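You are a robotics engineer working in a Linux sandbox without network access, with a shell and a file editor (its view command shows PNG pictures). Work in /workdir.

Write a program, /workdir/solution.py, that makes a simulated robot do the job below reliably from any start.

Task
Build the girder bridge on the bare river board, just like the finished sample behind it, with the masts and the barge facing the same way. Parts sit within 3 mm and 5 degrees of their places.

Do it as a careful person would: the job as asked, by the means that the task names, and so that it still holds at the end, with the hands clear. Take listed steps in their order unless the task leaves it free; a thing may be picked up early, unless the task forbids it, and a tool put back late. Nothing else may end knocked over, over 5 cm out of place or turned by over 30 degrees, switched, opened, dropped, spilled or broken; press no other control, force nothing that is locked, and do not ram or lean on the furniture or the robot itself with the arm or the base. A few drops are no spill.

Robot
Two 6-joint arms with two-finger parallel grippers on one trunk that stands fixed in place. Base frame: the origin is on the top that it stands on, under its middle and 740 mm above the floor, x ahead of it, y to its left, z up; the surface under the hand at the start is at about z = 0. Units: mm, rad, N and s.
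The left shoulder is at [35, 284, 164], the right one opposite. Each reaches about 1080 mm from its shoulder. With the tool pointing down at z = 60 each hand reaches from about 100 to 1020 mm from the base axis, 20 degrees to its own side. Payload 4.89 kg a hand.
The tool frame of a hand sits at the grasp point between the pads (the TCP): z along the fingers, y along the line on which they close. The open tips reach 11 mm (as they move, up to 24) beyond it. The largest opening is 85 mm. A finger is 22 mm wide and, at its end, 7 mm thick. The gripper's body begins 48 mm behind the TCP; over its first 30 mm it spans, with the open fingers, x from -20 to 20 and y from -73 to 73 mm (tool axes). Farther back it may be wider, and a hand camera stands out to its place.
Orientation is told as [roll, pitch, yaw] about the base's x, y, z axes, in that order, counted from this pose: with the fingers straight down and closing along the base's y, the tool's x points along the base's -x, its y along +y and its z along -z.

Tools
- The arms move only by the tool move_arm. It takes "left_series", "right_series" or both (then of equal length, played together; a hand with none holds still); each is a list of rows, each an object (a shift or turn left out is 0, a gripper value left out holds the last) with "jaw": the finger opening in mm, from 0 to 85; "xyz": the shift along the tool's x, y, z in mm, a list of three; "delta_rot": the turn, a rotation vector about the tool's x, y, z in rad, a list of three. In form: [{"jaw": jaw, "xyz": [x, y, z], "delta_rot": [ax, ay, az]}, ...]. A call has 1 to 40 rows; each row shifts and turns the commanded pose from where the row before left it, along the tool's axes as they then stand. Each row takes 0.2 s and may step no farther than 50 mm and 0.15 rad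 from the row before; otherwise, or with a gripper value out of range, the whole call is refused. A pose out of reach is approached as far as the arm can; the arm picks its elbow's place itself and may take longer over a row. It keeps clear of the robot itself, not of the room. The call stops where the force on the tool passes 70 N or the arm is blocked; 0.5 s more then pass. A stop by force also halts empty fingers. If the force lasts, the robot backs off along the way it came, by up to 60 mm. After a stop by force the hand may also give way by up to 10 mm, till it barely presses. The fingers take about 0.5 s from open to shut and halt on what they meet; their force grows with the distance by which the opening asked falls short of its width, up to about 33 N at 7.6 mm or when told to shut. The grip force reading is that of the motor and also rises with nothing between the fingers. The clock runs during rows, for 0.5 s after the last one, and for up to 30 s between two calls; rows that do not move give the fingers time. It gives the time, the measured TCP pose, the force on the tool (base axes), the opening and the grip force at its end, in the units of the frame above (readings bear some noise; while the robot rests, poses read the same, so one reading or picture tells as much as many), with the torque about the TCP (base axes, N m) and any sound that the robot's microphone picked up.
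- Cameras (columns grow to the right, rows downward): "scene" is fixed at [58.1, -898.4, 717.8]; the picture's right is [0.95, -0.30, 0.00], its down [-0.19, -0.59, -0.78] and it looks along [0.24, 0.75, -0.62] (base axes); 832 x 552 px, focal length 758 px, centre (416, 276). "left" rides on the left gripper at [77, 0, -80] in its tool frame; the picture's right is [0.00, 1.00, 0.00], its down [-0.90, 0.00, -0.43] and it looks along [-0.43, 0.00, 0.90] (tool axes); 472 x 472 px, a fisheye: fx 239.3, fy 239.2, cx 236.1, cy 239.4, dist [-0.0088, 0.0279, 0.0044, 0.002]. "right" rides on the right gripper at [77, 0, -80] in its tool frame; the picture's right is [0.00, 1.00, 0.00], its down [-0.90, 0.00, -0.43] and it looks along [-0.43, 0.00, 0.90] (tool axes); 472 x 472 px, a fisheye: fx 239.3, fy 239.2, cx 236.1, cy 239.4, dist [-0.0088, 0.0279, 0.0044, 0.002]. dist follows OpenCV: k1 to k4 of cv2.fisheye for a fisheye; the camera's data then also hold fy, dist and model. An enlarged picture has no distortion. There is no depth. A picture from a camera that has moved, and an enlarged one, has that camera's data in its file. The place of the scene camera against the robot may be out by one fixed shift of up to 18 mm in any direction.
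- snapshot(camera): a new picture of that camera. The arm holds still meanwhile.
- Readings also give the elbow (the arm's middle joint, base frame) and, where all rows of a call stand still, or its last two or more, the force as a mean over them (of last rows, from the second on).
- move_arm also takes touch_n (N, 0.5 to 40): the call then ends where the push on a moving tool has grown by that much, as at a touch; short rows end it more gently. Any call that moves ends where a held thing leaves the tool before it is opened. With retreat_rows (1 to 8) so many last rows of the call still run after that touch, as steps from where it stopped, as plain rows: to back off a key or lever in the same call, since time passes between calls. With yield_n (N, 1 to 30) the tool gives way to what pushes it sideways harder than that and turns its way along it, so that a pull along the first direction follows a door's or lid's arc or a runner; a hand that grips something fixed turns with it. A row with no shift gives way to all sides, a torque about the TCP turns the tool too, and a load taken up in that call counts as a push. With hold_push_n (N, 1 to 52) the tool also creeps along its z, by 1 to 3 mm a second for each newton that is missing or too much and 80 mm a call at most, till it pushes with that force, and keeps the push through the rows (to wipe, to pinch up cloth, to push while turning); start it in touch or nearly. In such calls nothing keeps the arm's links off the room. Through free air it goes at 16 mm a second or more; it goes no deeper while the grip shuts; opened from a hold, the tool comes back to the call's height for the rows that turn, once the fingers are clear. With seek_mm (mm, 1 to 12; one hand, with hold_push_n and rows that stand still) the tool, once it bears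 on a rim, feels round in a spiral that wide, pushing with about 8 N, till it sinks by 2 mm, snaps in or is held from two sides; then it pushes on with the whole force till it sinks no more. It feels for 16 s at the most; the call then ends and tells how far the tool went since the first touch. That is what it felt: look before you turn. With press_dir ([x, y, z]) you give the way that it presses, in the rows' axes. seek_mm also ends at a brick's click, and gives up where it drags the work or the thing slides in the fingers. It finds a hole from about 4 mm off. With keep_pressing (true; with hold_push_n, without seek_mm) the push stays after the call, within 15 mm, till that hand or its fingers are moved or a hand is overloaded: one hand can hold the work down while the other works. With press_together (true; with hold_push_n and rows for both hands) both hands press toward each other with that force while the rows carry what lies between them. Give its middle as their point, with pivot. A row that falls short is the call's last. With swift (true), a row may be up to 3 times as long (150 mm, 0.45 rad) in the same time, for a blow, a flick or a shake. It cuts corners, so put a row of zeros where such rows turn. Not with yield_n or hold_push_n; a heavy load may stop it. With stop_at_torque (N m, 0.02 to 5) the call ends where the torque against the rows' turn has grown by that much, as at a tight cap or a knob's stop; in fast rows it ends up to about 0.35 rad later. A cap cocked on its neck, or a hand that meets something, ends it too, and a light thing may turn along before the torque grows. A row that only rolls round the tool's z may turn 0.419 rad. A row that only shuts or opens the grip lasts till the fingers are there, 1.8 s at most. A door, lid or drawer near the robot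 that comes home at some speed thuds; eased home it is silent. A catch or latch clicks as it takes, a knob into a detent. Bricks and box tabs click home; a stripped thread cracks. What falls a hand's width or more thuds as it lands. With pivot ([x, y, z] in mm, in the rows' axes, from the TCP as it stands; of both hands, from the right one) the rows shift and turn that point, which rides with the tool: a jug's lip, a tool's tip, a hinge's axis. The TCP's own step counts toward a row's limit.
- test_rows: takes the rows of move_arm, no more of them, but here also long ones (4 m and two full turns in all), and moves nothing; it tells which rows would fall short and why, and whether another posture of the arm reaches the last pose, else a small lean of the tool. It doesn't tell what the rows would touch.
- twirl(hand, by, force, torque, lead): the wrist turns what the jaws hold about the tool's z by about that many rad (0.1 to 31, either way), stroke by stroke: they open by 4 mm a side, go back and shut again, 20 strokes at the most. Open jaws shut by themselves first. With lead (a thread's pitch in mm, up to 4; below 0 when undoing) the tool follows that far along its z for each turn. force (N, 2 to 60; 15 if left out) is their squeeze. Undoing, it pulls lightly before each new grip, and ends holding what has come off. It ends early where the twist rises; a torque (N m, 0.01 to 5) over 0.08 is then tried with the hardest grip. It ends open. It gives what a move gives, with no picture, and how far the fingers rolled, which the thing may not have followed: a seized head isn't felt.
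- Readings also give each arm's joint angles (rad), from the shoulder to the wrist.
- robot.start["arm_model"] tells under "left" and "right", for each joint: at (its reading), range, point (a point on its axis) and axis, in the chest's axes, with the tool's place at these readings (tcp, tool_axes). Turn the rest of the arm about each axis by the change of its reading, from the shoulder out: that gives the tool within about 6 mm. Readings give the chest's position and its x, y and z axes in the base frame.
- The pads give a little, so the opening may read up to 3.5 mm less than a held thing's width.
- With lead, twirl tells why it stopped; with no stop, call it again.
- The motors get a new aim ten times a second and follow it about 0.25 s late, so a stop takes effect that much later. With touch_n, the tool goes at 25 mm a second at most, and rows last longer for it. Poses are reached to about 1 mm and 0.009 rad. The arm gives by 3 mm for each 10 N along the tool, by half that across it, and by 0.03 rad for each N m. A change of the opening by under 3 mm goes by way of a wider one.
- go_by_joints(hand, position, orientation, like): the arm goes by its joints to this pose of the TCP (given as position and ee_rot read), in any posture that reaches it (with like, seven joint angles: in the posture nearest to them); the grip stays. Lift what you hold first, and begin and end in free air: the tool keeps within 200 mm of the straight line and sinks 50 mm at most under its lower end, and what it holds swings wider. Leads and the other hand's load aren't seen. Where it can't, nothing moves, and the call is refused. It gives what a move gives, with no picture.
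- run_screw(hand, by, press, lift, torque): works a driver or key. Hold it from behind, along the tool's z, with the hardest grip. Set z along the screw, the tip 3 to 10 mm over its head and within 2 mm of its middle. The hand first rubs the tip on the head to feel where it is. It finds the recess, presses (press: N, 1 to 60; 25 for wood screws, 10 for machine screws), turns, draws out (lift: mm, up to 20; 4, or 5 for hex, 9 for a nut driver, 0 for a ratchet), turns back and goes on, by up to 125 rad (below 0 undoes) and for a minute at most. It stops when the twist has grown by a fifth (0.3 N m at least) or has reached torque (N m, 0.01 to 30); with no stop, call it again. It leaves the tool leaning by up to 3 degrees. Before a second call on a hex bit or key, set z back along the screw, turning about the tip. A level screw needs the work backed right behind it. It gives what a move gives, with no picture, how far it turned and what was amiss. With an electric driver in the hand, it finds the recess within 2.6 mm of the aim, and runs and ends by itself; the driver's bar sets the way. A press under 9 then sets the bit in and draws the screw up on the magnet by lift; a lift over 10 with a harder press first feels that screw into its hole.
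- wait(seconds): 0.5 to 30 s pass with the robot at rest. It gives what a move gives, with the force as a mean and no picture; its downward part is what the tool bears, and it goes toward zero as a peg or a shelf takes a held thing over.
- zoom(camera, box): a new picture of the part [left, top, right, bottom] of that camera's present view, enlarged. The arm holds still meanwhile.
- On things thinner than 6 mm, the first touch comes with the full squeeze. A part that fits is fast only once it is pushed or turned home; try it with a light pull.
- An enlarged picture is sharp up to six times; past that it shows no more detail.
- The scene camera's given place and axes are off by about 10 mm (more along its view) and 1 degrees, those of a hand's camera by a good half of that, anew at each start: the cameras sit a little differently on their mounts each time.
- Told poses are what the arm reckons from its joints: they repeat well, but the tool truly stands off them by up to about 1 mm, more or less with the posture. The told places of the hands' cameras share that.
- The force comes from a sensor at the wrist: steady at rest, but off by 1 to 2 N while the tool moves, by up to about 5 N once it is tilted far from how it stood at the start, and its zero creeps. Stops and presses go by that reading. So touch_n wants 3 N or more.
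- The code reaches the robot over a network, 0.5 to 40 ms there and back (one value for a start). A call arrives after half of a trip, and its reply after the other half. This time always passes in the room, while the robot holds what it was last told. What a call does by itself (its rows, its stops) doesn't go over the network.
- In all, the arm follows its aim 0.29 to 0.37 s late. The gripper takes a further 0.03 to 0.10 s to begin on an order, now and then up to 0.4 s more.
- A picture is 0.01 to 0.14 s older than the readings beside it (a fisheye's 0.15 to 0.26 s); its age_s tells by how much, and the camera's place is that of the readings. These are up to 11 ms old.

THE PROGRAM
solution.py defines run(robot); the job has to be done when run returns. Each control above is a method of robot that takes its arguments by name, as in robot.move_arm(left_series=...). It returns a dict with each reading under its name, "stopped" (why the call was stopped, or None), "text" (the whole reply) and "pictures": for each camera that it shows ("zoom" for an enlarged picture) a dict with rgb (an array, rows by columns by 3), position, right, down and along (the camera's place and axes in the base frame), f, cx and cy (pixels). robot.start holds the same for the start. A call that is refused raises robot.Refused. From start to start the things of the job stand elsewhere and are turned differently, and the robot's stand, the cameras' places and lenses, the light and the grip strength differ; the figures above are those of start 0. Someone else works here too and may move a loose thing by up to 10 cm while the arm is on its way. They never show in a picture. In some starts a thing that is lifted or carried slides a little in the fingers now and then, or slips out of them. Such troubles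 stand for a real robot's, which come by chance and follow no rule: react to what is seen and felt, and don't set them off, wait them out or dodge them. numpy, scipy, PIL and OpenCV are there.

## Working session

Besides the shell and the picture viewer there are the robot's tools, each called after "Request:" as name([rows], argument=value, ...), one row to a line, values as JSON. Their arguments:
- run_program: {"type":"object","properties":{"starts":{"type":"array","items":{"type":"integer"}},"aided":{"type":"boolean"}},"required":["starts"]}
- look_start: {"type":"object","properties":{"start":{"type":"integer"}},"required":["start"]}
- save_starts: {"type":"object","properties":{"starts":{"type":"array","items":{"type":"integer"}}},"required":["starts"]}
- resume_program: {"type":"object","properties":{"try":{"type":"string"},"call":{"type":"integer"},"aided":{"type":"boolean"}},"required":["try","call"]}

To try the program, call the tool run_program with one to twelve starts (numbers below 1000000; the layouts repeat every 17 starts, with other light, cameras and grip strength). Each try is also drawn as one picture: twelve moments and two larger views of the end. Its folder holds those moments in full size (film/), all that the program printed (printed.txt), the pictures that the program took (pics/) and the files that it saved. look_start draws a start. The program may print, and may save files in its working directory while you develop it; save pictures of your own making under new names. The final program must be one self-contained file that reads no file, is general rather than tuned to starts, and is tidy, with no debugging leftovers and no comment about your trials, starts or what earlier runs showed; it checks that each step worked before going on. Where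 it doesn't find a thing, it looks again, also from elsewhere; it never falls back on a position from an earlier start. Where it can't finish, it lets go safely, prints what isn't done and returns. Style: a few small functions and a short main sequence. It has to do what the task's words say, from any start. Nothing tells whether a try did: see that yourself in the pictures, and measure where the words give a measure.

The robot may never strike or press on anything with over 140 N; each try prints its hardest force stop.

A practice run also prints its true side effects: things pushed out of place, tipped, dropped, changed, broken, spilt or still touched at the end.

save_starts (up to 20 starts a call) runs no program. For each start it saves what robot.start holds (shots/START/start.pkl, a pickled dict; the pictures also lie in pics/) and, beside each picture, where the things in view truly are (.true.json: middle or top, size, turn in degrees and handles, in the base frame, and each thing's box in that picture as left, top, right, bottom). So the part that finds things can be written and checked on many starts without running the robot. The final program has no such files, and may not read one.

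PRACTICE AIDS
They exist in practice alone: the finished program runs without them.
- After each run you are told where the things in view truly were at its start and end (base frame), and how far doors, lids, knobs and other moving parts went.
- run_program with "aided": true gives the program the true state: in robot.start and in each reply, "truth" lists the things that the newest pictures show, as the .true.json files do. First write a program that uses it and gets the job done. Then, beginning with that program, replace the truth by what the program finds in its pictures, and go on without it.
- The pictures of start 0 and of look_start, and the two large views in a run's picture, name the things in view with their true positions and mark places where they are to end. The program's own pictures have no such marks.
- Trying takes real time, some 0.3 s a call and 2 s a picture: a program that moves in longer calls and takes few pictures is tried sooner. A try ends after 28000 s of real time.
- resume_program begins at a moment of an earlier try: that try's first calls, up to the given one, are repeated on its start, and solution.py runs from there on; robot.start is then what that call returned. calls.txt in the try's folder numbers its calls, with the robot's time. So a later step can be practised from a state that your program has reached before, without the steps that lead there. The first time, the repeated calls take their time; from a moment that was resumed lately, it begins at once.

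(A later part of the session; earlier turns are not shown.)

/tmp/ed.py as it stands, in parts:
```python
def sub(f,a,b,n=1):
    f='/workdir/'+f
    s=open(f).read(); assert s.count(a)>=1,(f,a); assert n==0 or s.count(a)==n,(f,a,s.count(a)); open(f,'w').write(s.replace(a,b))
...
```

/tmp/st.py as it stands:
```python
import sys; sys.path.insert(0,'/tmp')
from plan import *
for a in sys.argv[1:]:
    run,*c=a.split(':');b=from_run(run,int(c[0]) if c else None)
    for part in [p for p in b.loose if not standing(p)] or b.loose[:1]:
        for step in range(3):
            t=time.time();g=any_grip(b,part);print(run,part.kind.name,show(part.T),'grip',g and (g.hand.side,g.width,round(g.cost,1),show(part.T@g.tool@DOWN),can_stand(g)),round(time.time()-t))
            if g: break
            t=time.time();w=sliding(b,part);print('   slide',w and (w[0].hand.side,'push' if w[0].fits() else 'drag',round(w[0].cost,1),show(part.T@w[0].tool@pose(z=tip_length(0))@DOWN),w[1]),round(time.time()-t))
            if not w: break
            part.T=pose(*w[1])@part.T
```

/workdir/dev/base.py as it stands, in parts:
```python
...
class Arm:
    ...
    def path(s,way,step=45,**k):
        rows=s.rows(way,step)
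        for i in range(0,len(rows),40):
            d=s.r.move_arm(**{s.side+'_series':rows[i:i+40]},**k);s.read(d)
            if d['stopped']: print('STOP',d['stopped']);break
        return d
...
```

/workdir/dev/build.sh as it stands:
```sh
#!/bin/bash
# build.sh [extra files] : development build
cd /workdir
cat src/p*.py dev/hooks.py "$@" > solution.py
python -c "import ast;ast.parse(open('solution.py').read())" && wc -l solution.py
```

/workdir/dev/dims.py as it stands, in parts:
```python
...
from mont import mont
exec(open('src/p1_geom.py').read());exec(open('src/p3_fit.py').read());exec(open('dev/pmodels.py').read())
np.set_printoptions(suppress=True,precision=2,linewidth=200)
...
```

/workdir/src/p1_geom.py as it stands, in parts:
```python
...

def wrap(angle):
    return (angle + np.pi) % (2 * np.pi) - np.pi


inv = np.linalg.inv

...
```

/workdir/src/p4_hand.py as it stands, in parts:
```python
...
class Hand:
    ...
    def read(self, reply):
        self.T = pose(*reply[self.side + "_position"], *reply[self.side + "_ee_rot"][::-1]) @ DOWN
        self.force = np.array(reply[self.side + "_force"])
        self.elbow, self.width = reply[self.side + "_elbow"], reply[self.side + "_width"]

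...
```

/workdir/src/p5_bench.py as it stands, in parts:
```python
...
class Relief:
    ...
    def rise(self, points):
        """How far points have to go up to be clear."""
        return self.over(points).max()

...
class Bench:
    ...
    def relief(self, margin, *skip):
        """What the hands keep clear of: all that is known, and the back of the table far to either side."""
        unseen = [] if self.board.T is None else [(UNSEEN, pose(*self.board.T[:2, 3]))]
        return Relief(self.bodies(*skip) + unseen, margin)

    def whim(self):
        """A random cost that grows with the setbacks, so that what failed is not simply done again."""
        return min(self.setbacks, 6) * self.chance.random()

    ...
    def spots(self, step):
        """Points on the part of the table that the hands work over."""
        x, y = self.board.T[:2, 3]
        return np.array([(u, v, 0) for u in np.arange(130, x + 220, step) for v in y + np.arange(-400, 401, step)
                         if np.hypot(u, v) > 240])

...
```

```bash
cd /workdir; cat src/p6_survey.py src/p7_grips.py
```

```text
# ---------------------------------------------------------------- getting to know the table

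ALL_ROUND = [(330, yaw, pitch) for yaw, pitch in
             ((0, 0.43), (0, -0.2), (1.2, -0.1), (2.3, -0.1), (-1.2, -0.1), (-2.3, -0.1), (3, 0.1),
              (0.6, 0.1), (-0.6, 0.1), (0, 0.8))]


def around(point, half):
    return point + box(both(half), both(half), (0, 1), "")[0]


def corners(part, margin=8):
    shape = part.kind.shape
    return apply(part.T, box(*np.transpose([shape.low - margin, shape.high + margin]), "")[0])


def standing(part):
    return bool(tilt_of(part.T) < 0.02 and part.T[2, 3] < 2)


def find_board(bench, turn):
    views = []
    for hand in bench.hands:
        for y in hand.outward * np.array([600, 200]):
            views += bench.views(hand, [pose(400, y, 400, turn, 0.3) @ DOWN], around((350, y, 0), 330), 1)
    for poses in guesses(BOARD, pose(), views, bench.bodies(bench.board), (400, 0), (300, 900)):
        return poses[0][1]
    raise Trouble("the river board is not found")


def tune_camera(bench, hand):
    """Calibrate a hand's camera on the board, and tell the board's two ends apart."""
    board, views = bench.board, []
    for along, *stance in ((-110, 220, 0, 0), (110, 220, 0, 0), (90, 260, 1.3, 0), (-90, 260, 1.3, 0),
                           (0, 330, 0, 0.4), (-90, 260, -1.3, 0), (90, 260, -1.3, 0), (110, 320, -0.6, -0.25),
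                           (-110, 320, -0.6, -0.25), (-110, 320, 0.6, -0.25), (110, 320, 0.6, -0.25)):
        aim = apply(board.T, (along, 0, 0))
        views += bench.views(hand, [hand.facing(aim, *stance)], around(aim, 120), 1)
    if len(views) < 3:
        raise Trouble(f"the {hand.side} camera does not get to see the board")
    for _ in range(2):
        board.T = calibrate(hand, board.T, views)
        found = best_of(fit(BOARD.shape, board.T @ pose(yaw=yaw), views, [], leeway(BOARD.shape, 1))
                        for yaw in (0, np.pi))
        board.T = found.T
    note("tuned", hand.side, len(views), show(board.T), found.match)
    if found.match < GOOD_MATCH:
        raise Trouble(f"the {hand.side} camera does not make out the board")


def read_sample(bench, turn):
    """Find the sample, and turn the places of the masts and the barge as it shows them."""
    behind, sample, views = bench.board.T[:3, 3] + (330, 0, 60), bench.sample, []
    for aim in behind + np.outer(both(100), (0, 1, 0)):
        views += bench.views_round(aim, 170, [(420, turn, -0.2), (420, turn, -0.45)], 1)
    sample.T = find(SAMPLE, views, bench.bodies(sample), behind, 150)
    if sample.T is None:
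        raise Trouble("the finished sample is not found")
    bench.back = corners(sample, 0)[:, 0].max() - 5
    bench.trimmings = []
    for place in bench.places:
        if place.kind in (BARGE, MAST):
            shape, shown = place.kind.shape, sample.T @ ON_PLINTH @ place.seat
            stances = [(280, turn + yaw, -0.3) for yaw in (-0.4, 0.4, 0)]
            views = bench.views_round(apply(shown, shape.middle), 70, stances, 2)
            yaws = np.arange(0, 2 * np.pi, np.pi if place.kind is BARGE else np.pi / 2)
            fits = [fit(shape, shown @ pose(yaw=yaw), views, bench.bodies(), leeway(shape, 1)) for yaw in yaws]
            note("sample", place.kind.name, np.array([(f.match, f.evidence) for f in fits]).T.ravel())
            best = np.argmax([found.evidence * (1 if yaw else 1.3) for found, yaw in zip(fits, yaws)])
            if fits[best].match < GOOD_MATCH:
                raise Trouble(f"the sample's {place.kind.name} is not made out")
            place.seat = place.seat @ pose(yaw=yaws[best])
            bench.trimmings.append(Part(place.kind, fits[best].T))


def remeasure(bench, part, views, slack):
    """Correct a part's pose from views; tells whether they show it there."""
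    play = leeway(part.kind.shape, slack, level=tilt_of(part.T) < 0.02)
    found = fit(part.kind.shape, part.T, views, bench.bodies(part), play)
    note("  remeasure", part.kind.name, show(found.T), found.match)
    if found.match > GOOD_MATCH:
        part.T = found.T
    return found.match > GOOD_MATCH


def measure_bridge(bench, views, reach=0):
    """Correct the poses of the board and all on it; with a reach, it is sought if it has moved."""
    parts, start = [bench.board, *bench.built], bench.board.T
    others = bench.bodies(*parts)
    bridge = assembly("bridge", [(part.kind.shape, inv(start) @ part.T) for part in parts])
    found = fit(bridge.shape, start, views, others, leeway(bridge.shape, 3))
    note("  bridge", show(found.T), found.match)
    if found.match < CLEAR_MATCH:
        options = [fit(bridge.shape, start, views, others, leeway(bridge.shape, slack)).T for slack in (3, 7, 14)]
        options += [find(bridge, views, others, start[:3, 3], reach)] if reach else []
        found = best_of(fit(bridge.shape, T, views, others, leeway(bridge.shape, 2)) for T in options if T is not None)
        note("  bridge again", show(found.T), found.match)
    if found.match < GOOD_MATCH:
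        raise Trouble("the river board is not where it was")
    for part in parts:
        part.T = found.T @ inv(start) @ part.T


def check(bench, parts, views):
    """Of the parts that the views should show, note those that are not there, or face another way, as lost."""
    for part in list(parts):
        others, shape, built = bench.bodies(part), part.kind.shape, part in bench.places
        showing = [view for view in views if view.shows(part, others)]
        if showing:
            if built and part.kind in (BARGE, MAST):
                found = turned_right(part.kind, part.T, views, others)
            else:
                found = fit(shape, part.T, showing, others, leeway(shape, 1.5))
            note("  check", part.kind.name, len(showing), found.match, dd(inv(part.T) @ found.T)[[0, 1, 2, 5]])
            if found.match < CHANCE_MATCH or gap(found.T, part.T)[0] > 4 or built and not bench.seated(part, found.T):
                bench.lose(part)


def inspect(bench):
    """Look the bridge and its neighbours over."""
    views = []
    for along in both(95):
        views += bench.views_round(apply(bench.board.T, (along, 0, 50)), 130, ALL_ROUND[1:], 4)
    measure_bridge(bench, views, 130)
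    check(bench, bench.built + bench.loose, views)


def missing(bench, kind):
    return (sum(place.kind is kind and place.T is None for place in bench.places)
            - sum(part.kind is kind for part in bench.loose))


def take_stock(bench, looker, turn):
    """Look over the whole table, with one hand or else the nearer, for the parts that are missing."""
    views = []
    spots = bench.board.T[:3, 3] + np.outer(np.arange(-450, 451, 150), (0, 1, 0))
    for spot in spots[::-int(bench.active.outward)]:
        for ahead, pitch in ((-110, 0.6), (190, 0.05)):
            aim, hand = spot + (ahead, 0, 0), looker or bench.nearest(spot)
            views += bench.views(hand, [hand.facing(aim, 500, turn, pitch)], around(aim, 200), 1)
    check(bench, bench.loose, views)
    for kind in KINDS:
        for _ in range(missing(bench, kind)):
            T = find(kind, views, bench.bodies(), bench.board.T[:3, 3] + (50, 0, 0), (350, 530))
            note("  stock", kind.name, T is not None and show(T))
            if T is not None:
                bench.admit(kind, T)


def seek(bench, part):
    """Look for a lost part where it was last, then farther afield."""
    last, fits = np.r_[apply(part.T, part.kind.shape.middle)[:2], 0], []
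    spots = sorted(bench.spots(20), key=lambda spot: np.linalg.norm(spot - last))
    while spots and not any(found.match > FAIR_MATCH for found in fits):
        aim = spots[0] + (0, 0, 20)
        views = bench.views_round(aim, 150, ALL_ROUND, 6)
        check(bench, bench.loose, views)
        fits.append(locate(part, views, bench.bodies(), aim, 170))
        spots = [spot for spot in spots if len(fits) < 7 and abs(spot - aim).max() > 160]
    if best_of(fits).match > GOOD_MATCH:
        bench.admit(part.kind, best_of(fits).T)


def gather(bench):
    """Find out where every part is that is lost or has not been seen yet."""
    while bench.lost:
        if missing(bench, bench.lost[0].kind) > 0:
            seek(bench, bench.lost[0])
        del bench.lost[0]
    for looker in (None, *bench.hands):
        if any(missing(bench, kind) > 0 for kind in KINDS):
            take_stock(bench, looker, bench.chance.uniform(-0.5, 0.5) if looker else 0)


def survey(bench):
    """Find the board, calibrate the cameras and read the sample; after a setback, from elsewhere."""
    turn = 0.3 * (bench.setbacks % 3)
    bench.board.T = find_board(bench, turn)
    for hand in bench.hands[::-1]:
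        tune_camera(bench, hand)
    read_sample(bench, turn)


# ---------------------------------------------------------------- choosing a grip

@dataclass
class Grip:
    """A way for a hand to hold a part: tool is the TCP's pose in the part's frame."""
    hand: Hand
    part: Part
    tool: np.ndarray
    width: float
    cost: float = 0.0
    spare: float = 12.0

    @property
    def opening(self):
        return round(self.width + self.spare)

    def hover(self):
        """The pose, back along the fingers, in which their tips are clear of the part."""
        nearest = apply(inv(self.tool), self.part.kind.shape.mids)[:, 2].min()
        return self.tool @ pose(z=nearest - tip_length(self.opening) - 12)

    def sweep(self):
        """Points all through the open gripper as it comes in, and on its tips once they are closed."""
        tips = box(both(11), both(self.width / 2 + 7.5), [tip_length(self.width)], "")[0]
        way = [apply(T, hull(self.opening)) for T in (self.hover, (self.hover + self.tool) / 2, self.tool)]
        return np.vstack([*way, apply(self.tool, tips)])

    def cloud(self, T):
        """The sweep and points round the wrist, with the part at T."""
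        return np.vstack([apply(T, self.sweep), self.hand.wrist(T @ self.tool)])

    def clear_of(self, other):
        """Whether the fingers, open or closed, keep off those of another grip on the part."""
        points = apply(inv(self.tool), np.vstack([other.sweep, apply(other.tool, hull(round(other.width)))]))
        return all(fingers(width).distances(points).min() > 2.5 for width in (self.opening, round(self.width)))

    def fits(self):
        """Whether the open fingers pass the part itself."""
        points = apply(inv(self.tool), self.part.kind.shape.mids)
        return min(fingers(self.opening).distances(points + (0, 0, back)).min() for back in (0, 15, 30)) > 2


def grip_of(hand):
    return Grip(hand, hand.load, inv(hand.held), hand.width + 1)


def grips(hand, part):
    """The grips from above."""
    for rank, (x, z, yaw, width) in enumerate(part.kind.grips):
        for flip, lean in itertools.product((0, np.pi), (0, 0.3, -0.3, 0.55, -0.55)):
            tips = pose(x, 0, z + 11 * abs(np.sin(lean)), yaw + flip, lean) @ DOWN
            for spare, cost in ((12, 0), (6, 10)):
                yield Grip(hand, part, tips @ pose(z=-tip_length(width)), width, rank + 15 * abs(lean) + cost, spare)


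def pinches(hand, part):
    """The grips on a part that lies anyhow, with the fingers pointing more or less down."""
    for rank, (point, axis, width) in enumerate(part.kind.pinches):
        across = (pose(yaw=np.pi / 2), pose(), pose(roll=np.pi / 2))[axis]
        for flip, turn in itertools.product((0, np.pi), np.radians(np.arange(0, 360, 10))):
            middle = pose(*point) @ across @ pose(pitch=turn) @ pose(yaw=flip)
            lean = tilt_of(part.T @ middle @ DOWN)
            if lean < 1.05:
                for aside, depth in itertools.product((0, 5, -5, 8, -8), (8, 5, 3, 2, 1, 0)):
                    cost = rank / 2 + 4 * lean + abs(aside) / 4 + (8 - depth) / 2
                    tool = middle @ pose(aside, 0, depth - tip_length(width))
                    yield Grip(hand, part, tool, width, cost, min(width + 2, 12))


def nudges(hand, part, tip, cost):
    """The closed fingers with their lowest edge at a point."""
    for yaw, lean in itertools.product(np.arange(12) * np.pi / 6, (0, 0.4, -0.4, 0.7, -0.7)):
        tool = pose(*tip, yaw, lean) @ DOWN @ pose(11 * np.sign(lean), 0, -tip_length(0))
        yield Grip(hand, part, inv(part.T) @ tool, 0, cost + 15 * abs(lean), 0)


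def pushes(hand, part, direction):
    """The closed fingers behind a part that is to go in a direction."""
    points = apply(part.T, part.kind.shape.filling)
    in_line = points[np.argsort(abs(np.cross(direction, points - points.mean(0))[:, 2]))[:25]]
    x, y, z = in_line[np.argmin(in_line @ direction)]
    for behind, height in itertools.product((6, 11, 15, 21, 27), (points[:, 2].min() + 1, z - 5)):
        if height < points[:, 2].min() + 30:
            yield from nudges(hand, part, (x, y, height) - behind * direction, behind / 4)


def presses(hand, part):
    """The closed fingers on the level places and the ridges of a part."""
    shape, rays = part.kind.shape, unit(np.vstack([ring(0, 0, -500, radius) for radius in (1, 3, 5, 12)]))
    points = apply(part.T, shape.filling[::6])
    for point in points:
        tops = point[2] + 500 - shape.cast(part.T, point + (0, 0, 500), rays)[0]
        if tops.max() < tops[:-12].max() + 1.2:
            off_centre, tall = np.linalg.norm((point - points.mean(0))[:2]), tops.max() - points[:, 2].min()
            yield from nudges(hand, part, (*point[:2], tops.max()), 6 + off_centre / 4 + max(tall - 24, 0) / 3)


def clearances(bench, *skip):
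    return [(bench.relief(margin, *skip), cost) for margin, cost in ((14, 0), (8, 3), (3, 12))]


def hindrance(bench, reliefs, grip, T):
    """What speaks against holding a part at T with a grip; infinite where that cannot be done."""
    if not all(grip.hand.reaches(tool) for tool in (T @ grip.tool, pose(z=110) @ T @ grip.hover)):
        return np.inf
    cloud = grip.cloud(T)
    if cloud[:, 0].max() > bench.back:
        return np.inf
    tightness = next((cost for relief, cost in reliefs if relief.rise(cloud) < 0.3), np.inf)
    return tightness + grip.hand.reluctance(T @ grip.tool)


def ranked(bench, options, extra_cost):
    """The grips that can be done, from the least cost in all upward."""
    queue = []
    rated = [(grip.cost + 2 * (grip.hand is not bench.active) + bench.whim(), i, grip) for i, grip in enumerate(options)]
    for cost, i, grip in sorted(rated):
        while len(queue) > 40 or queue and queue[0][0] < cost:
            yield heapq.heappop(queue)[2]
        if (total := cost + extra_cost(replace(grip))) < np.inf:
            heapq.heappush(queue, (total, i, grip))
    yield from (grip for *_, grip in sorted(queue))


def attainable(bench, grip, *poses):
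    """Whether the hand gets to the part where it is, and at other poses."""
    return all(bench.gets_to(grip.hand, T @ grip.hover, T @ grip.tool) for T in (grip.part.T, *poses))


def direct_grips(bench, parts, goal):
    """The grips on one of the parts with which it can also be set down at a goal, the best first."""
    reliefs = {part: clearances(bench, part) for part in parts}

    def extra_cost(grip):
        part = grip.part
        return (hindrance(bench, reliefs[part], grip, part.T) + gap(goal, part.T)[0] / 500
                + min(hindrance(bench, reliefs[part], grip, goal @ pose(yaw=yaw)) for yaw in part.kind.yaws))

    return ranked(bench, (grip for part in parts for hand in bench.hands for grip in grips(hand, part)), extra_cost)


def can_stand(grip):
    """Whether the part can be set upright on the table with this grip."""
    return tilt_of(grip.tool @ DOWN) < 1.05 and grip.sweep[:, 2].min() > 0.5


def takeovers(held):
    """The other hand's grips from above that keep clear of the hand that holds a part."""
    for grip in sorted(grips(held.hand.other, held.part), key=lambda grip: grip.cost):
        if grip.clear_of(held) and held.clear_of(grip):
            yield grip


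def any_grip(bench, part):
    """The best grip for setting a part upright elsewhere, with one hand or else with two, or None."""
    reliefs = clearances(bench, part)
    T = part.T if standing(part) else pose(z=-1.4) @ part.T

    def picking(grip):
        cost = hindrance(bench, reliefs, grip, T)
        return cost if cost < np.inf and grip.fits() else np.inf

    def alone(grip):
        return picking(grip) + 4 * tilt_of(grip.tool @ DOWN) if can_stand(grip) else np.inf

    def passed_on(grip):
        cost = picking(grip)
        return cost + next((taken.cost / 2 for taken in takeovers(grip)), np.inf) if cost < np.inf else cost

    for kinds, cost in [(grips, alone)] * standing(part) + [(pinches, alone), (pinches, passed_on)]:
        for grip in ranked(bench, (grip for hand in bench.hands for grip in kinds(hand, part)), cost):
            if attainable(bench, grip):
                return grip


def ways_out(bench, part):
    """The level shifts along which a part slides freely to where it has more room, the best first."""
    others, points, ways = bench.bodies(part), apply(part.T, part.kind.shape.core), []
    crowds, floor = [Relief(others, margin) for margin in (20, 45, 80)], min(gaps(points, others).min(), 0) - 1.2

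    def crowding(shift):
        return np.mean([crowd.over(points + shift) > 3 for crowd in crowds])

    for direction in np.array(ring(0, 0, 0, 1, 16)) @ pose(yaw=np.pi / 16 - yaw_of(bench.board.T))[:3, :3]:
        shifts = np.outer(np.arange(5, 81, 5), direction)
        free = gaps(np.vstack(points + shifts[:, None]), others).reshape(len(shifts), -1).min(1) > floor
        ways += [(crowding(shift) + np.linalg.norm(shift) / 400, shift) for shift in shifts[free.cumprod() > 0][4::2]]
    return [shift for cost, shift in sorted(ways, key=lambda way: way[0] + bench.whim() / 30) if cost < crowding(0)]


def sliding(bench, part):
    """A nudge and a shift with which a part can be slid into the open, or None."""
    reliefs = clearances(bench, part)

    def usable(options):
        return [nudge for nudge in options if hindrance(bench, reliefs, replace(nudge), part.T) < np.inf]

    on_top = usable(nudge for hand in bench.hands for nudge in presses(hand, part))
    for shift in ways_out(bench, part)[:6]:
        behind = usable(nudge for hand in bench.hands for nudge in pushes(hand, part, unit(shift)))
        options = on_top + [nudge for nudge in behind if nudge.fits()]
        way = [pose(*share * shift) @ part.T for share in (0, 0.5, 1)]
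        for nudge in ranked(bench, options, lambda grip: max(hindrance(bench, reliefs, grip, T) for T in way)):
            if attainable(bench, nudge, way[-1]):
                return nudge, shift
```

```bash
cd /workdir; cat src/p8_job.py src/p9_main.py
```

```text
# ---------------------------------------------------------------- picking up

def look_at(bench, hand, part, tool, count=2):
    """Views of a part from either side of a pose of the tool."""
    offsets = [(0, 60), (0, -60), (50, 0), (-50, 0), (0, 0)]
    views = bench.views(hand, [tool @ pose(*offset) for offset in offsets], corners(part, 25), count)
    return views or bench.views_round(apply(part.T, part.kind.shape.middle), 100, ALL_ROUND, count)


def clasp(grip):
    """From where the hand hovers, close it on the part."""
    hand, part = grip.hand, grip.part
    tool = part.T @ grip.tool
    hand.failures.append(tool)
    hand.settle(part.T @ grip.hover)
    hand.go(tool, step=5, touch_n=8)
    hand.settle(tool)
    hand.set_jaw(0)
    note("  grip", dd(inv(tool) @ hand.T), hand.width, hand.force)
    if not -4 < hand.width - grip.width < 2.5:
        hand.set_jaw(grip.opening)
        hand.go(part.T @ grip.hover)
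        raise Trouble(f"the fingers missed the {part.kind.name}")
    hand.failures.pop()
    uncentred = untwist(inv(hand.T) @ tool) * (1, 0, 1, 0, 1, 0)
    hand.load, hand.held = part, twist(uncentred) @ inv(grip.tool)


def draw_out(bench, hand):
    """Draw the load out from under whatever hangs over it."""
    relief = bench.relief(1)
    load, gripper = apply(hand.T @ hand.held, hand.load.kind.shape.mids), apply(hand.T, hull(round(hand.width)))
    if relief.rise(load) > 10:
        for shift in np.vstack([ring(0, 0, 2, distance, 16) for distance in range(5, 100, 5)]):
            if relief.rise(load + shift) < 8 and relief.rise(gripper + shift) < 0:
                note("  draw out", shift)
                return hand.go(pose(*(shift + 4 * unit(shift) * (1, 1, 0))) @ hand.T, step=5, touch_n=15)


def approach(bench, grip):
    """Make sure that a part lies as it did, and bring the hand over it."""
    hand, part = grip.hand, grip.part
    note("pick", part.kind.name, hand.side, show(part.T), "cost", grip.cost, "lean", tilt_of(part.T @ grip.tool @ DOWN))
    views = look_at(bench, hand, part, part.T @ grip.tool)
    found = turned_right(part.kind, part.T, views, bench.bodies(part), level=standing(part))
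    note("  found", show(found.T), found.match)
    if found.match > GOOD_MATCH:
        if gap(found.T, part.T)[1] > 0.25:
            bench.loose.remove(part)
            bench.admit(part.kind, found.T)
            raise Trouble(f"the {part.kind.name} faces another way than it seemed to")
        part.T = found.T
        if not bench.travel(hand, part.T @ grip.hover, jaw=grip.opening):
            raise Trouble(f"the {hand.side} hand does not get to the {part.kind.name}")
        view = hand.look(corners(part))
        if remeasure(bench, part, [view], 2) and remeasure(bench, part, [*views, view], 1):
            return
    bench.lose(part)
    raise Trouble(f"the {part.kind.name} is no longer there")


def pick(bench, grip):
    approach(bench, grip)
    clasp(grip)
    bench.loose.remove(grip.part)
    draw_out(bench, grip.hand)


def slide(bench, nudge, shift):
    """Push a part along, or press lightly on it and drag it; it is looked for anew afterwards."""
    hand, part, beside = nudge.hand, nudge.part, nudge.fits()
    approach(bench, nudge)
    tool = part.T @ nudge.tool
    note("  slide", shift, beside, show(tool))
    hand.failures.append(tool)
    if beside:
        hand.go(tool, step=5, touch_n=6)
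        hand.move(pose(*shift) @ tool, step=3, touch_n=6)
    else:
        hand.move(tool @ pose(z=6), step=2, touch_n=4)
        hand.move(pose(*shift) @ hand.T, step=5, hold_push_n=3.5, press_dir=(-hand.T[2, :3]).tolist())
    part.T = pose(*shift) @ part.T
    bench.lose(part)
    hand.go(hand.T @ inv(nudge.tool) @ nudge.hover, step=10)
    bench.withdraw(hand)


def measure_load(bench, hand, view):
    """Find how the load lies in the fingers; it has to fit clearly better to count as shifted or swung."""
    view, shape, others = replace(view, blocking=view.blocking[:-1]), hand.load.kind.shape, bench.bodies()
    starts = [view.tool @ pose(z=slid) @ hand.held for slid in np.arange(0, hand.clearance - 4, 6)]
    best = None
    for shift, swing, lead in ((0.03, 0.004, 0), (0.5, 0.004, 0.03), (0.5, 0.03, 0.06), (7, 0.15, 0.08)):
        play = np.array([shift, 0.4, 3, 0.005, swing, 0.005])
        rough = [fit(shape, start, [view], others, play, view.tool).T for start in starts]
        found = best_of(fit(shape, start, [view], others, play / 3, view.tool) for start in rough)
        note("  load", dd(inv(view.tool) @ found.T @ inv(hand.held)), found.match, found.evidence)
        if not best or found.match >= best.match + lead and found.evidence > best.evidence:
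            best = found
    if best.match < GOOD_MATCH:
        raise Trouble(f"the {hand.load.kind.name} is not as it should be in the hand")
    hand.held = inv(view.tool) @ best.T


# ---------------------------------------------------------------- setting down

HOVER, LAST_STRETCH = 19, 11


def carry(bench, hand, goal):
    """Bring the load to just above a goal, allowing for how it has slid on the way."""
    if not bench.travel(hand, pose(z=hand.clearance + 8) @ goal @ inv(hand.held)):
        raise Trouble(f"the {hand.side} hand does not get there with the {hand.load.kind.name}")
    measure_load(bench, hand, hand.look(corners(Part(hand.load.kind, hand.T @ hand.held), 20)))
    hand.go(pose(z=HOVER) @ goal @ inv(hand.held), step=10)


def height_over(hand, goal):
    return (hand.T @ hand.held - goal)[2, 3]


def lower(hand, goal):
    """Let the load down gently on a goal, till it meets something."""
    hand.settle(pose(z=LAST_STRETCH) @ goal @ inv(hand.held))
    note("  settled", dd(inv(goal) @ hand.T @ hand.held), hand.force)
    stopped = hand.move(pose(z=-LAST_STRETCH - 7) @ hand.T, step=1, touch_n=8)
    note("  down", dd(inv(goal) @ hand.T @ hand.held), hand.force, bool(stopped))
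    if not stopped or not hand.holding:
        raise Trouble(f"the {hand.load.kind.name} has left the fingers or meets nothing")


def release(hand):
    """Let go of the load and draw the fingers back from it."""
    grip = grip_of(hand)
    hand.set_jaw(min(grip.opening, WIDE_OPEN))
    hand.load = None
    hand.go(hand.T @ hand.held @ grip.hover, step=15)


def free_spot(bench, grip):
    """A pose on the bare table for the load, from which it can go on to one of its places, or None."""
    hand, part = grip.hand, grip.part
    here, reliefs, roomy = hand.T @ hand.held, clearances(bench)[:1], bench.relief(30)
    goal = next(bench.board.T @ place.seat for place in bench.places if place.kind is part.kind and place.T is None)

    def effort(T):
        distance, angle = gap(hand.T, T @ grip.tool)
        return distance + 40 * angle + gap(T, goal)[0] / 2

    poses = [pose(*spot, yaw) for spot in bench.spots(40) for yaw in np.arange(12) * np.pi / 6
             if np.linalg.norm((spot - here[:3, 3])[:2]) > 70]
    free = (T for T in sorted(poses, key=effort) if roomy.rise(apply(T, part.kind.shape.mids)) < 1
            and hindrance(bench, reliefs, grip, T) < np.inf)
    free = list(itertools.islice(free, 200))
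    handy = (T for T in free[::8] if any(direct_grips(bench, [Part(part.kind, T)], goal)))
    return next((T for T in itertools.chain(handy, free) if bench.gets_to(hand, T @ grip.hover, T @ grip.tool)), None)


def meetings(bench, held, taken):
    """Poses of a part in the air at which two hands can both hold it, over the barest places first."""
    relief, shape = bench.relief(70), held.part.kind.shape
    giving, taking = held.tool[:3, 2], taken.tool[:3, 2]
    turn = Rotation.align_vectors([(0, taken.hand.outward, 0), (0, 0, -1)],
                                  unit(np.array([giving - taking, giving + taking - taken.tool[:3, 0] / 20])))[0]
    for spot in sorted(bench.spots(70), key=lambda spot: relief.rise(spot[None]) + abs(spot[1]) / 5 + 20 * bench.whim()):
        for pitch, yaw in itertools.product((0, 0.7, -0.7), (0, 0.5, -0.5)):
            T = pose(*spot, yaw, pitch) @ twist(np.r_[0, 0, 0, turn.as_rotvec()]) @ pose(*-shape.middle)
            cloud = np.vstack([held.cloud(T), taken.cloud(T), apply(T, shape.mids)])
            T[2, 3] += relief.headroom(cloud)
            if cloud[:, 0].max() < bench.back and all(
                    grip.hand.reaches(T @ grip.hover @ pose(z=on)) for grip in (held, taken) for on in both(50)):
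                yield T
                break


def hand_over(bench, giver):
    """Pass the load to the other hand, which takes it with a grip from above; gives that hand."""
    held, taker, part = grip_of(giver), giver.other, giver.load
    for taken in itertools.islice(takeovers(held), 4):
        for T in itertools.islice(meetings(bench, held, taken), 3):
            note("  meeting", show(T), taken.cost)
            if bench.travel(giver, T @ held.tool) and bench.steer(taker, T @ taken.hover @ pose(z=-40), taken.opening):
                measure_load(bench, giver, giver.look(corners(Part(part.kind, T), 20)))
                part.T = giver.T @ giver.held
                view, others = taker.look(corners(part)), [(fingers(round(giver.width)), giver.T)]
                found = fit(part.kind.shape, part.T, [view], others, np.repeat([0.7, 0.01], 3))
                note("  offered", dd(inv(part.T) @ found.T), found.match)
                if found.match < CHANCE_MATCH:
                    raise Trouble(f"the {part.kind.name} is not offered as it should be")
                part.T = found.T
                clasp(taken)
                release(giver)
                giver.go(giver.T @ pose(z=-50))
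                return taker
    raise Trouble(f"the {part.kind.name} cannot be passed to the other hand")


def set_aside(bench, hand):
    """Stand the load on a free spot of the table."""
    if not can_stand(grip_of(hand)):
        hand = hand_over(bench, hand)
    part, goal = hand.load, free_spot(bench, grip_of(hand))
    if goal is None:
        raise Trouble(f"there is no room for the {part.kind.name}")
    note("  aside", show(goal))
    carry(bench, hand, goal)
    lower(hand, goal)
    part.T = goal
    bench.loose.append(part)
    release(hand)
    if not remeasure(bench, part, look_at(bench, hand, part, hand.T), 3):
        bench.lose(part)
        raise Trouble(f"the {part.kind.name} does not stand where it was put")


def move_aside(bench, part):
    """Stand a part on a free spot; if it is hemmed in, it is slid out, or else a neighbour goes first."""
    def distance(other):
        return part.kind.shape.distances(apply(inv(part.T) @ other.T, other.kind.shape.core)).min()

    neighbours = [other for other in sorted(bench.loose, key=distance) if distance(other) < 80]
    for other in neighbours:
        if grip := any_grip(bench, other):
            pick(bench, grip)
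            return set_aside(bench, grip.hand)
        if way := sliding(bench, other):
            return slide(bench, *way)
    raise Trouble(f"the fingers do not get at the {part.kind.name}")


# ---------------------------------------------------------------- building

def measure_site(bench, place, views):
    """Measure the parts that carry a place; gives the pose that their pegs ask for."""
    measure_bridge(bench, views)
    for support in place.supports:
        remeasure(bench, support, views, 0.7)
    holes = np.array([(x, y, 0.0) for x, y in place.kind.holes])
    T = place.supports[0].T @ inv(place.supports[0].seat) @ place.seat
    misses = []
    for hole in apply(place.seat, holes):
        under = min(place.supports, key=lambda support: np.linalg.norm(support.seat[:3, 3] - hole))
        misses.append(apply(inv(T) @ under.T @ inv(under.seat), hole))
    misses = misses - holes
    return T @ pose(*misses.mean(0), np.cross(holes, misses)[:, 2].sum() / ((holes ** 2).sum() + 1))


def best_turn(bench, grip, goal):
    """Of the turns that leave a part as it is, the one with which it is best set down at a goal."""
    reliefs = clearances(bench, grip.part)
    return min((pose(yaw=yaw) for yaw in grip.part.kind.yaws), key=lambda turn: hindrance(
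        bench, reliefs, grip, goal @ turn) + gap(grip.part.T, goal @ turn)[1] / 2)


def check_way(bench, hand, start, end):
    """Make sure that the loose parts between two poses stand where they were."""
    count = int(gap(start, end)[0] / 280) + 1
    views = []
    for share in (np.arange(count) + 0.5) / count:
        aim = (start + share * (end - start))[:3, 3] * (1, 1, 0)
        vantages = [hand.facing(aim, 450, yaw_of(hand.T @ DOWN) * turned, 0.3) for turned in (1, 0)]
        views += bench.views(hand, vantages, around(aim, 190), 1)
    check(bench, bench.loose, views)
    if bench.lost:
        raise Trouble(f"a {bench.lost[0].kind.name} has been moved")


def put(bench, hand, place, turn, views):
    """Bring the load over its pegs and down onto them."""
    goal = measure_site(bench, place, views)
    carry(bench, hand, goal @ turn)
    for _ in range(3):
        view = hand.look(corners(Part(place.kind, goal), 15))
        measure_load(bench, hand, view)
        goal = measure_site(bench, place, [*views, view])
        lower(hand, goal @ turn)
        if height_over(hand, goal) > 2:
            hand.feel_in()
            note("  felt", dd(inv(goal @ turn) @ hand.T @ hand.held), hand.force)
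        if height_over(hand, goal) < 2:
            place.T = goal
            return release(hand)
        hand.go(pose(z=HOVER - height_over(hand, goal)) @ hand.T, step=10)
    raise Trouble(f"the {place.kind.name} does not go onto its pegs")


def build(bench, place):
    """Fill a place, or else bring a part for it to where it can be taken."""
    goal, parts = bench.board.T @ place.seat, [part for part in bench.loose if part.kind is place.kind]
    options = ((grip, best_turn(bench, grip, goal)) for grip in direct_grips(bench, parts, goal))
    grip, turn = next(((grip, turn) for grip, turn in options if attainable(bench, grip, goal @ turn)), (None, None))
    if grip is None:
        return move_aside(bench, parts[bench.setbacks % len(parts)])
    hand = grip.hand
    views = look_at(bench, hand, Part(place.kind, goal), goal @ turn @ grip.tool)
    check_way(bench, hand, goal, grip.part.T)
    pick(bench, grip)
    put(bench, hand, place, turn, views)
    seen = remeasure(bench, place, look_at(bench, hand, place, hand.T, 1), 2)
    note("  placed", dd(inv(bench.board.T @ place.seat) @ place.T))
    if not seen or not bench.seated(place, place.T):
        bench.lose(place)
        raise Trouble(f"the {place.kind.name} does not sit in its place")


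# ---------------------------------------------------------------- the job

MOST_STEPS, MOST_SETBACKS = 60, 16


def lay_down(bench, hand):
    """Lower the load as it is held, over the bare table if there is room, and let go."""
    relief, here = bench.relief(20), (hand.T @ hand.held)[:3, 3]
    grounded = [pose(*(spot - here)[:2], -hand.outline(hand.T)[:, 2].min()) @ hand.T
                for spot in sorted(bench.spots(40), key=lambda spot: np.linalg.norm(spot - here))]
    with contextlib.suppress(Trouble):
        any(relief.rise(hand.outline(T)) < 1 and bench.travel(hand, pose(z=50) @ T) for T in grounded)
    hand.move(pose(z=-hand.outline(hand.T)[:, 2].min() - 5) @ hand.T, step=4, touch_n=6)
    bench.lost.append(Part(hand.load.kind, hand.T @ hand.held))
    release(hand)


def free_hands(bench):
    """Leave both hands empty, open and clear of everything."""
    for hand in bench.hands:
        hand.refresh()
    if all(hand.holding for hand in bench.hands):
        release(bench.active)
    for hand in sorted(bench.hands, key=lambda hand: hand.holding):
        if hand.holding:
            with contextlib.suppress(Trouble):
                set_aside(bench, hand)
    for hand in bench.hands:
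        if hand.holding:
            lay_down(bench, hand)
        elif hand.load:
            bench.lost.append(Part(hand.load.kind, hand.T @ hand.held))
            hand.load = None
        bench.withdraw(hand)


def advance(bench):
    """Do the next thing that can be done; tells whether nothing is left."""
    gather(bench)
    checkpoint(bench)
    strays = [part for part in bench.loose if not standing(part)]
    ready = [place for place in bench.places if place.T is None and all(
        support.T is not None for support in place.supports) and any(part.kind is place.kind for part in bench.loose)]
    if strays:
        move_aside(bench, strays[bench.setbacks % len(strays)])
    elif ready:
        build(bench, ready[0])
    else:
        inspect(bench)
    return not (strays or ready or bench.lost)


def run(robot):
    bench = Bench(robot)
    surveyed, shaken = False, False
    surveyed = bool(_RESUME)
    for _ in range(MOST_STEPS):
        try:
            if shaken:
                free_hands(bench)
            if not surveyed:
                survey(bench)
            elif shaken:
                inspect(bench)
            surveyed, shaken = True, False
            if advance(bench):
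                break
        except (Trouble, robot.Refused) as trouble:
            print(f"Setback: {trouble}.")
            note("TROUBLE", trouble)
            bench.setbacks, shaken = bench.setbacks + 1, True
            if bench.setbacks > MOST_SETBACKS:
                break
    with contextlib.suppress(Trouble, robot.Refused):
        free_hands(bench)
        for hand in bench.hands:
            bench.park(hand)
    undone = [place.kind.name for place in bench.places if place.T is None]
    print(f"Not in place: {', '.join(undone)}." if undone else "The bridge is built.")
```

```bash
cd /workdir; cat > dev/final.sh <<'EOF'
#!/bin/bash
# final build: no notes, no hooks
cd /workdir
cat src/p*.py | grep -vE '^\s*(note\(|checkpoint\(bench\)|surveyed = bool\(_RESUME\))' > ${1:-solution.py}
python - "${1:-solution.py}" <<'PY'
import ast, sys, re
src = open(sys.argv[1]).read()
src = re.sub(r'\n+(# -{20,})', r'\n\n\n\1', src)
open(sys.argv[1], 'w').write(src)
tree = ast.parse(src)
for i, line in enumerate(src.split('\n'), 1):
    if len(line) > 120: print('long', i, len(line))
names = [n.id for n in ast.walk(tree) if isinstance(n, ast.Name) and isinstance(n.ctx, ast.Load)] + [n.attr for n in ast.walk(tree) if isinstance(n, ast.Attribute) and isinstance(n.ctx, ast.Load)]
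for n in ast.walk(tree):
    if isinstance(n, (ast.FunctionDef, ast.ClassDef)) and n.name not in names and not n.name.startswith('__'): print('unused', n.name)
    if isinstance(n, ast.Name) and isinstance(n.ctx, ast.Store) and n.id not in names and n.id != '_': print('unused name', n.id, n.lineno)
    if isinstance(n, ast.FunctionDef):
        loads = {m.id for m in ast.walk(n) if isinstance(m, ast.Name) and isinstance(m.ctx, ast.Load)}
        for m in ast.walk(n):
            if isinstance(m, ast.Name) and isinstance(m.ctx, ast.Store) and m.id not in loads and m.id != '_': print('unused local', n.name, m.id)
        for a in n.args.args:
            if a.arg not in loads and a.arg != 'self': print('unused arg', n.name, a.arg)
print(len(src.split('\n')), 'lines')
PY
EOF
chmod +x dev/final.sh; dev/final.sh /tmp/final.py; dev/build.sh; cp -r src /tmp/src021
```

```text
long 1422 121
long 1670 121
unused wrap
unused local guesses score
unused local guesses score
1882 lines
1970 solution.py
```

```bash
cd /workdir; python - <<'EOF'
import sys; sys.path.insert(0,'/tmp')
from ed import sub
sub('src/p1_geom.py', '''def wrap(angle):
    return (angle + np.pi) % (2 * np.pi) - np.pi


''', '')
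EOF
sed -n '1422p;1670p' /tmp/final.py; grep -n "wrap(" -r src dev/hooks.py dev/drops.py /tmp/plan.py /tmp/mc.py /tmp/st.py /tmp/lay.py; cat /tmp/ed.py
```

```text
    rated = [(grip.cost + 2 * (grip.hand is not bench.active) + bench.whim(), i, grip) for i, grip in enumerate(options)]
    for spot in sorted(bench.spots(70), key=lambda spot: relief.rise(spot[None]) + abs(spot[1]) / 5 + 20 * bench.whim()):
def sub(f,a,b,n=1):
    f='/workdir/'+f
    s=open(f).read(); assert s.count(a)>=1,(f,a); assert n==0 or s.count(a)==n,(f,a,s.count(a)); open(f,'w').write(s.replace(a,b))
def between(f,a,b,new):
    f='/workdir/'+f
    s=open(f).read(); i=s.index(a); j=s.index(b,i+1) if b else len(s); open(f,'w').write(s[:i]+new+s[j:])
```

```bash
cd /workdir; python - <<'EOF'
import sys; sys.path.insert(0,'/tmp')
from ed import sub
sub('src/p1_geom.py', '''def wrap(angle):
    return (angle + np.pi) % (2 * np.pi) - np.pi


''', '') if 'def wrap' in open('src/p1_geom.py').read() else None
sub('src/p7_grips.py', '''    queue = []
    rated = [(grip.cost + 2 * (grip.hand is not bench.active) + bench.whim(), i, grip) for i, grip in enumerate(options)]
    for cost, i, grip in sorted(rated):
''', '''    queue = []
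    for cost, i, grip in sorted((grip.cost + 2 * (grip.hand is not bench.active) + bench.whim(), i, grip)
                                for i, grip in enumerate(options)):
''')
sub('src/p8_job.py', '''    for spot in sorted(bench.spots(70), key=lambda spot: relief.rise(spot[None]) + abs(spot[1]) / 5 + 20 * bench.whim()):
''', '''    spots = sorted(bench.spots(70), key=lambda spot: relief.rise(spot[None]) + abs(spot[1]) / 5 + 20 * bench.whim())
    for spot in spots:
''')
EOF
```

```text
(no output)
```

```bash
cd /workdir; dev/final.sh /tmp/final.py; dev/build.sh
```

```text
unused local guesses score
unused local guesses score
1879 lines
1967 solution.py
```

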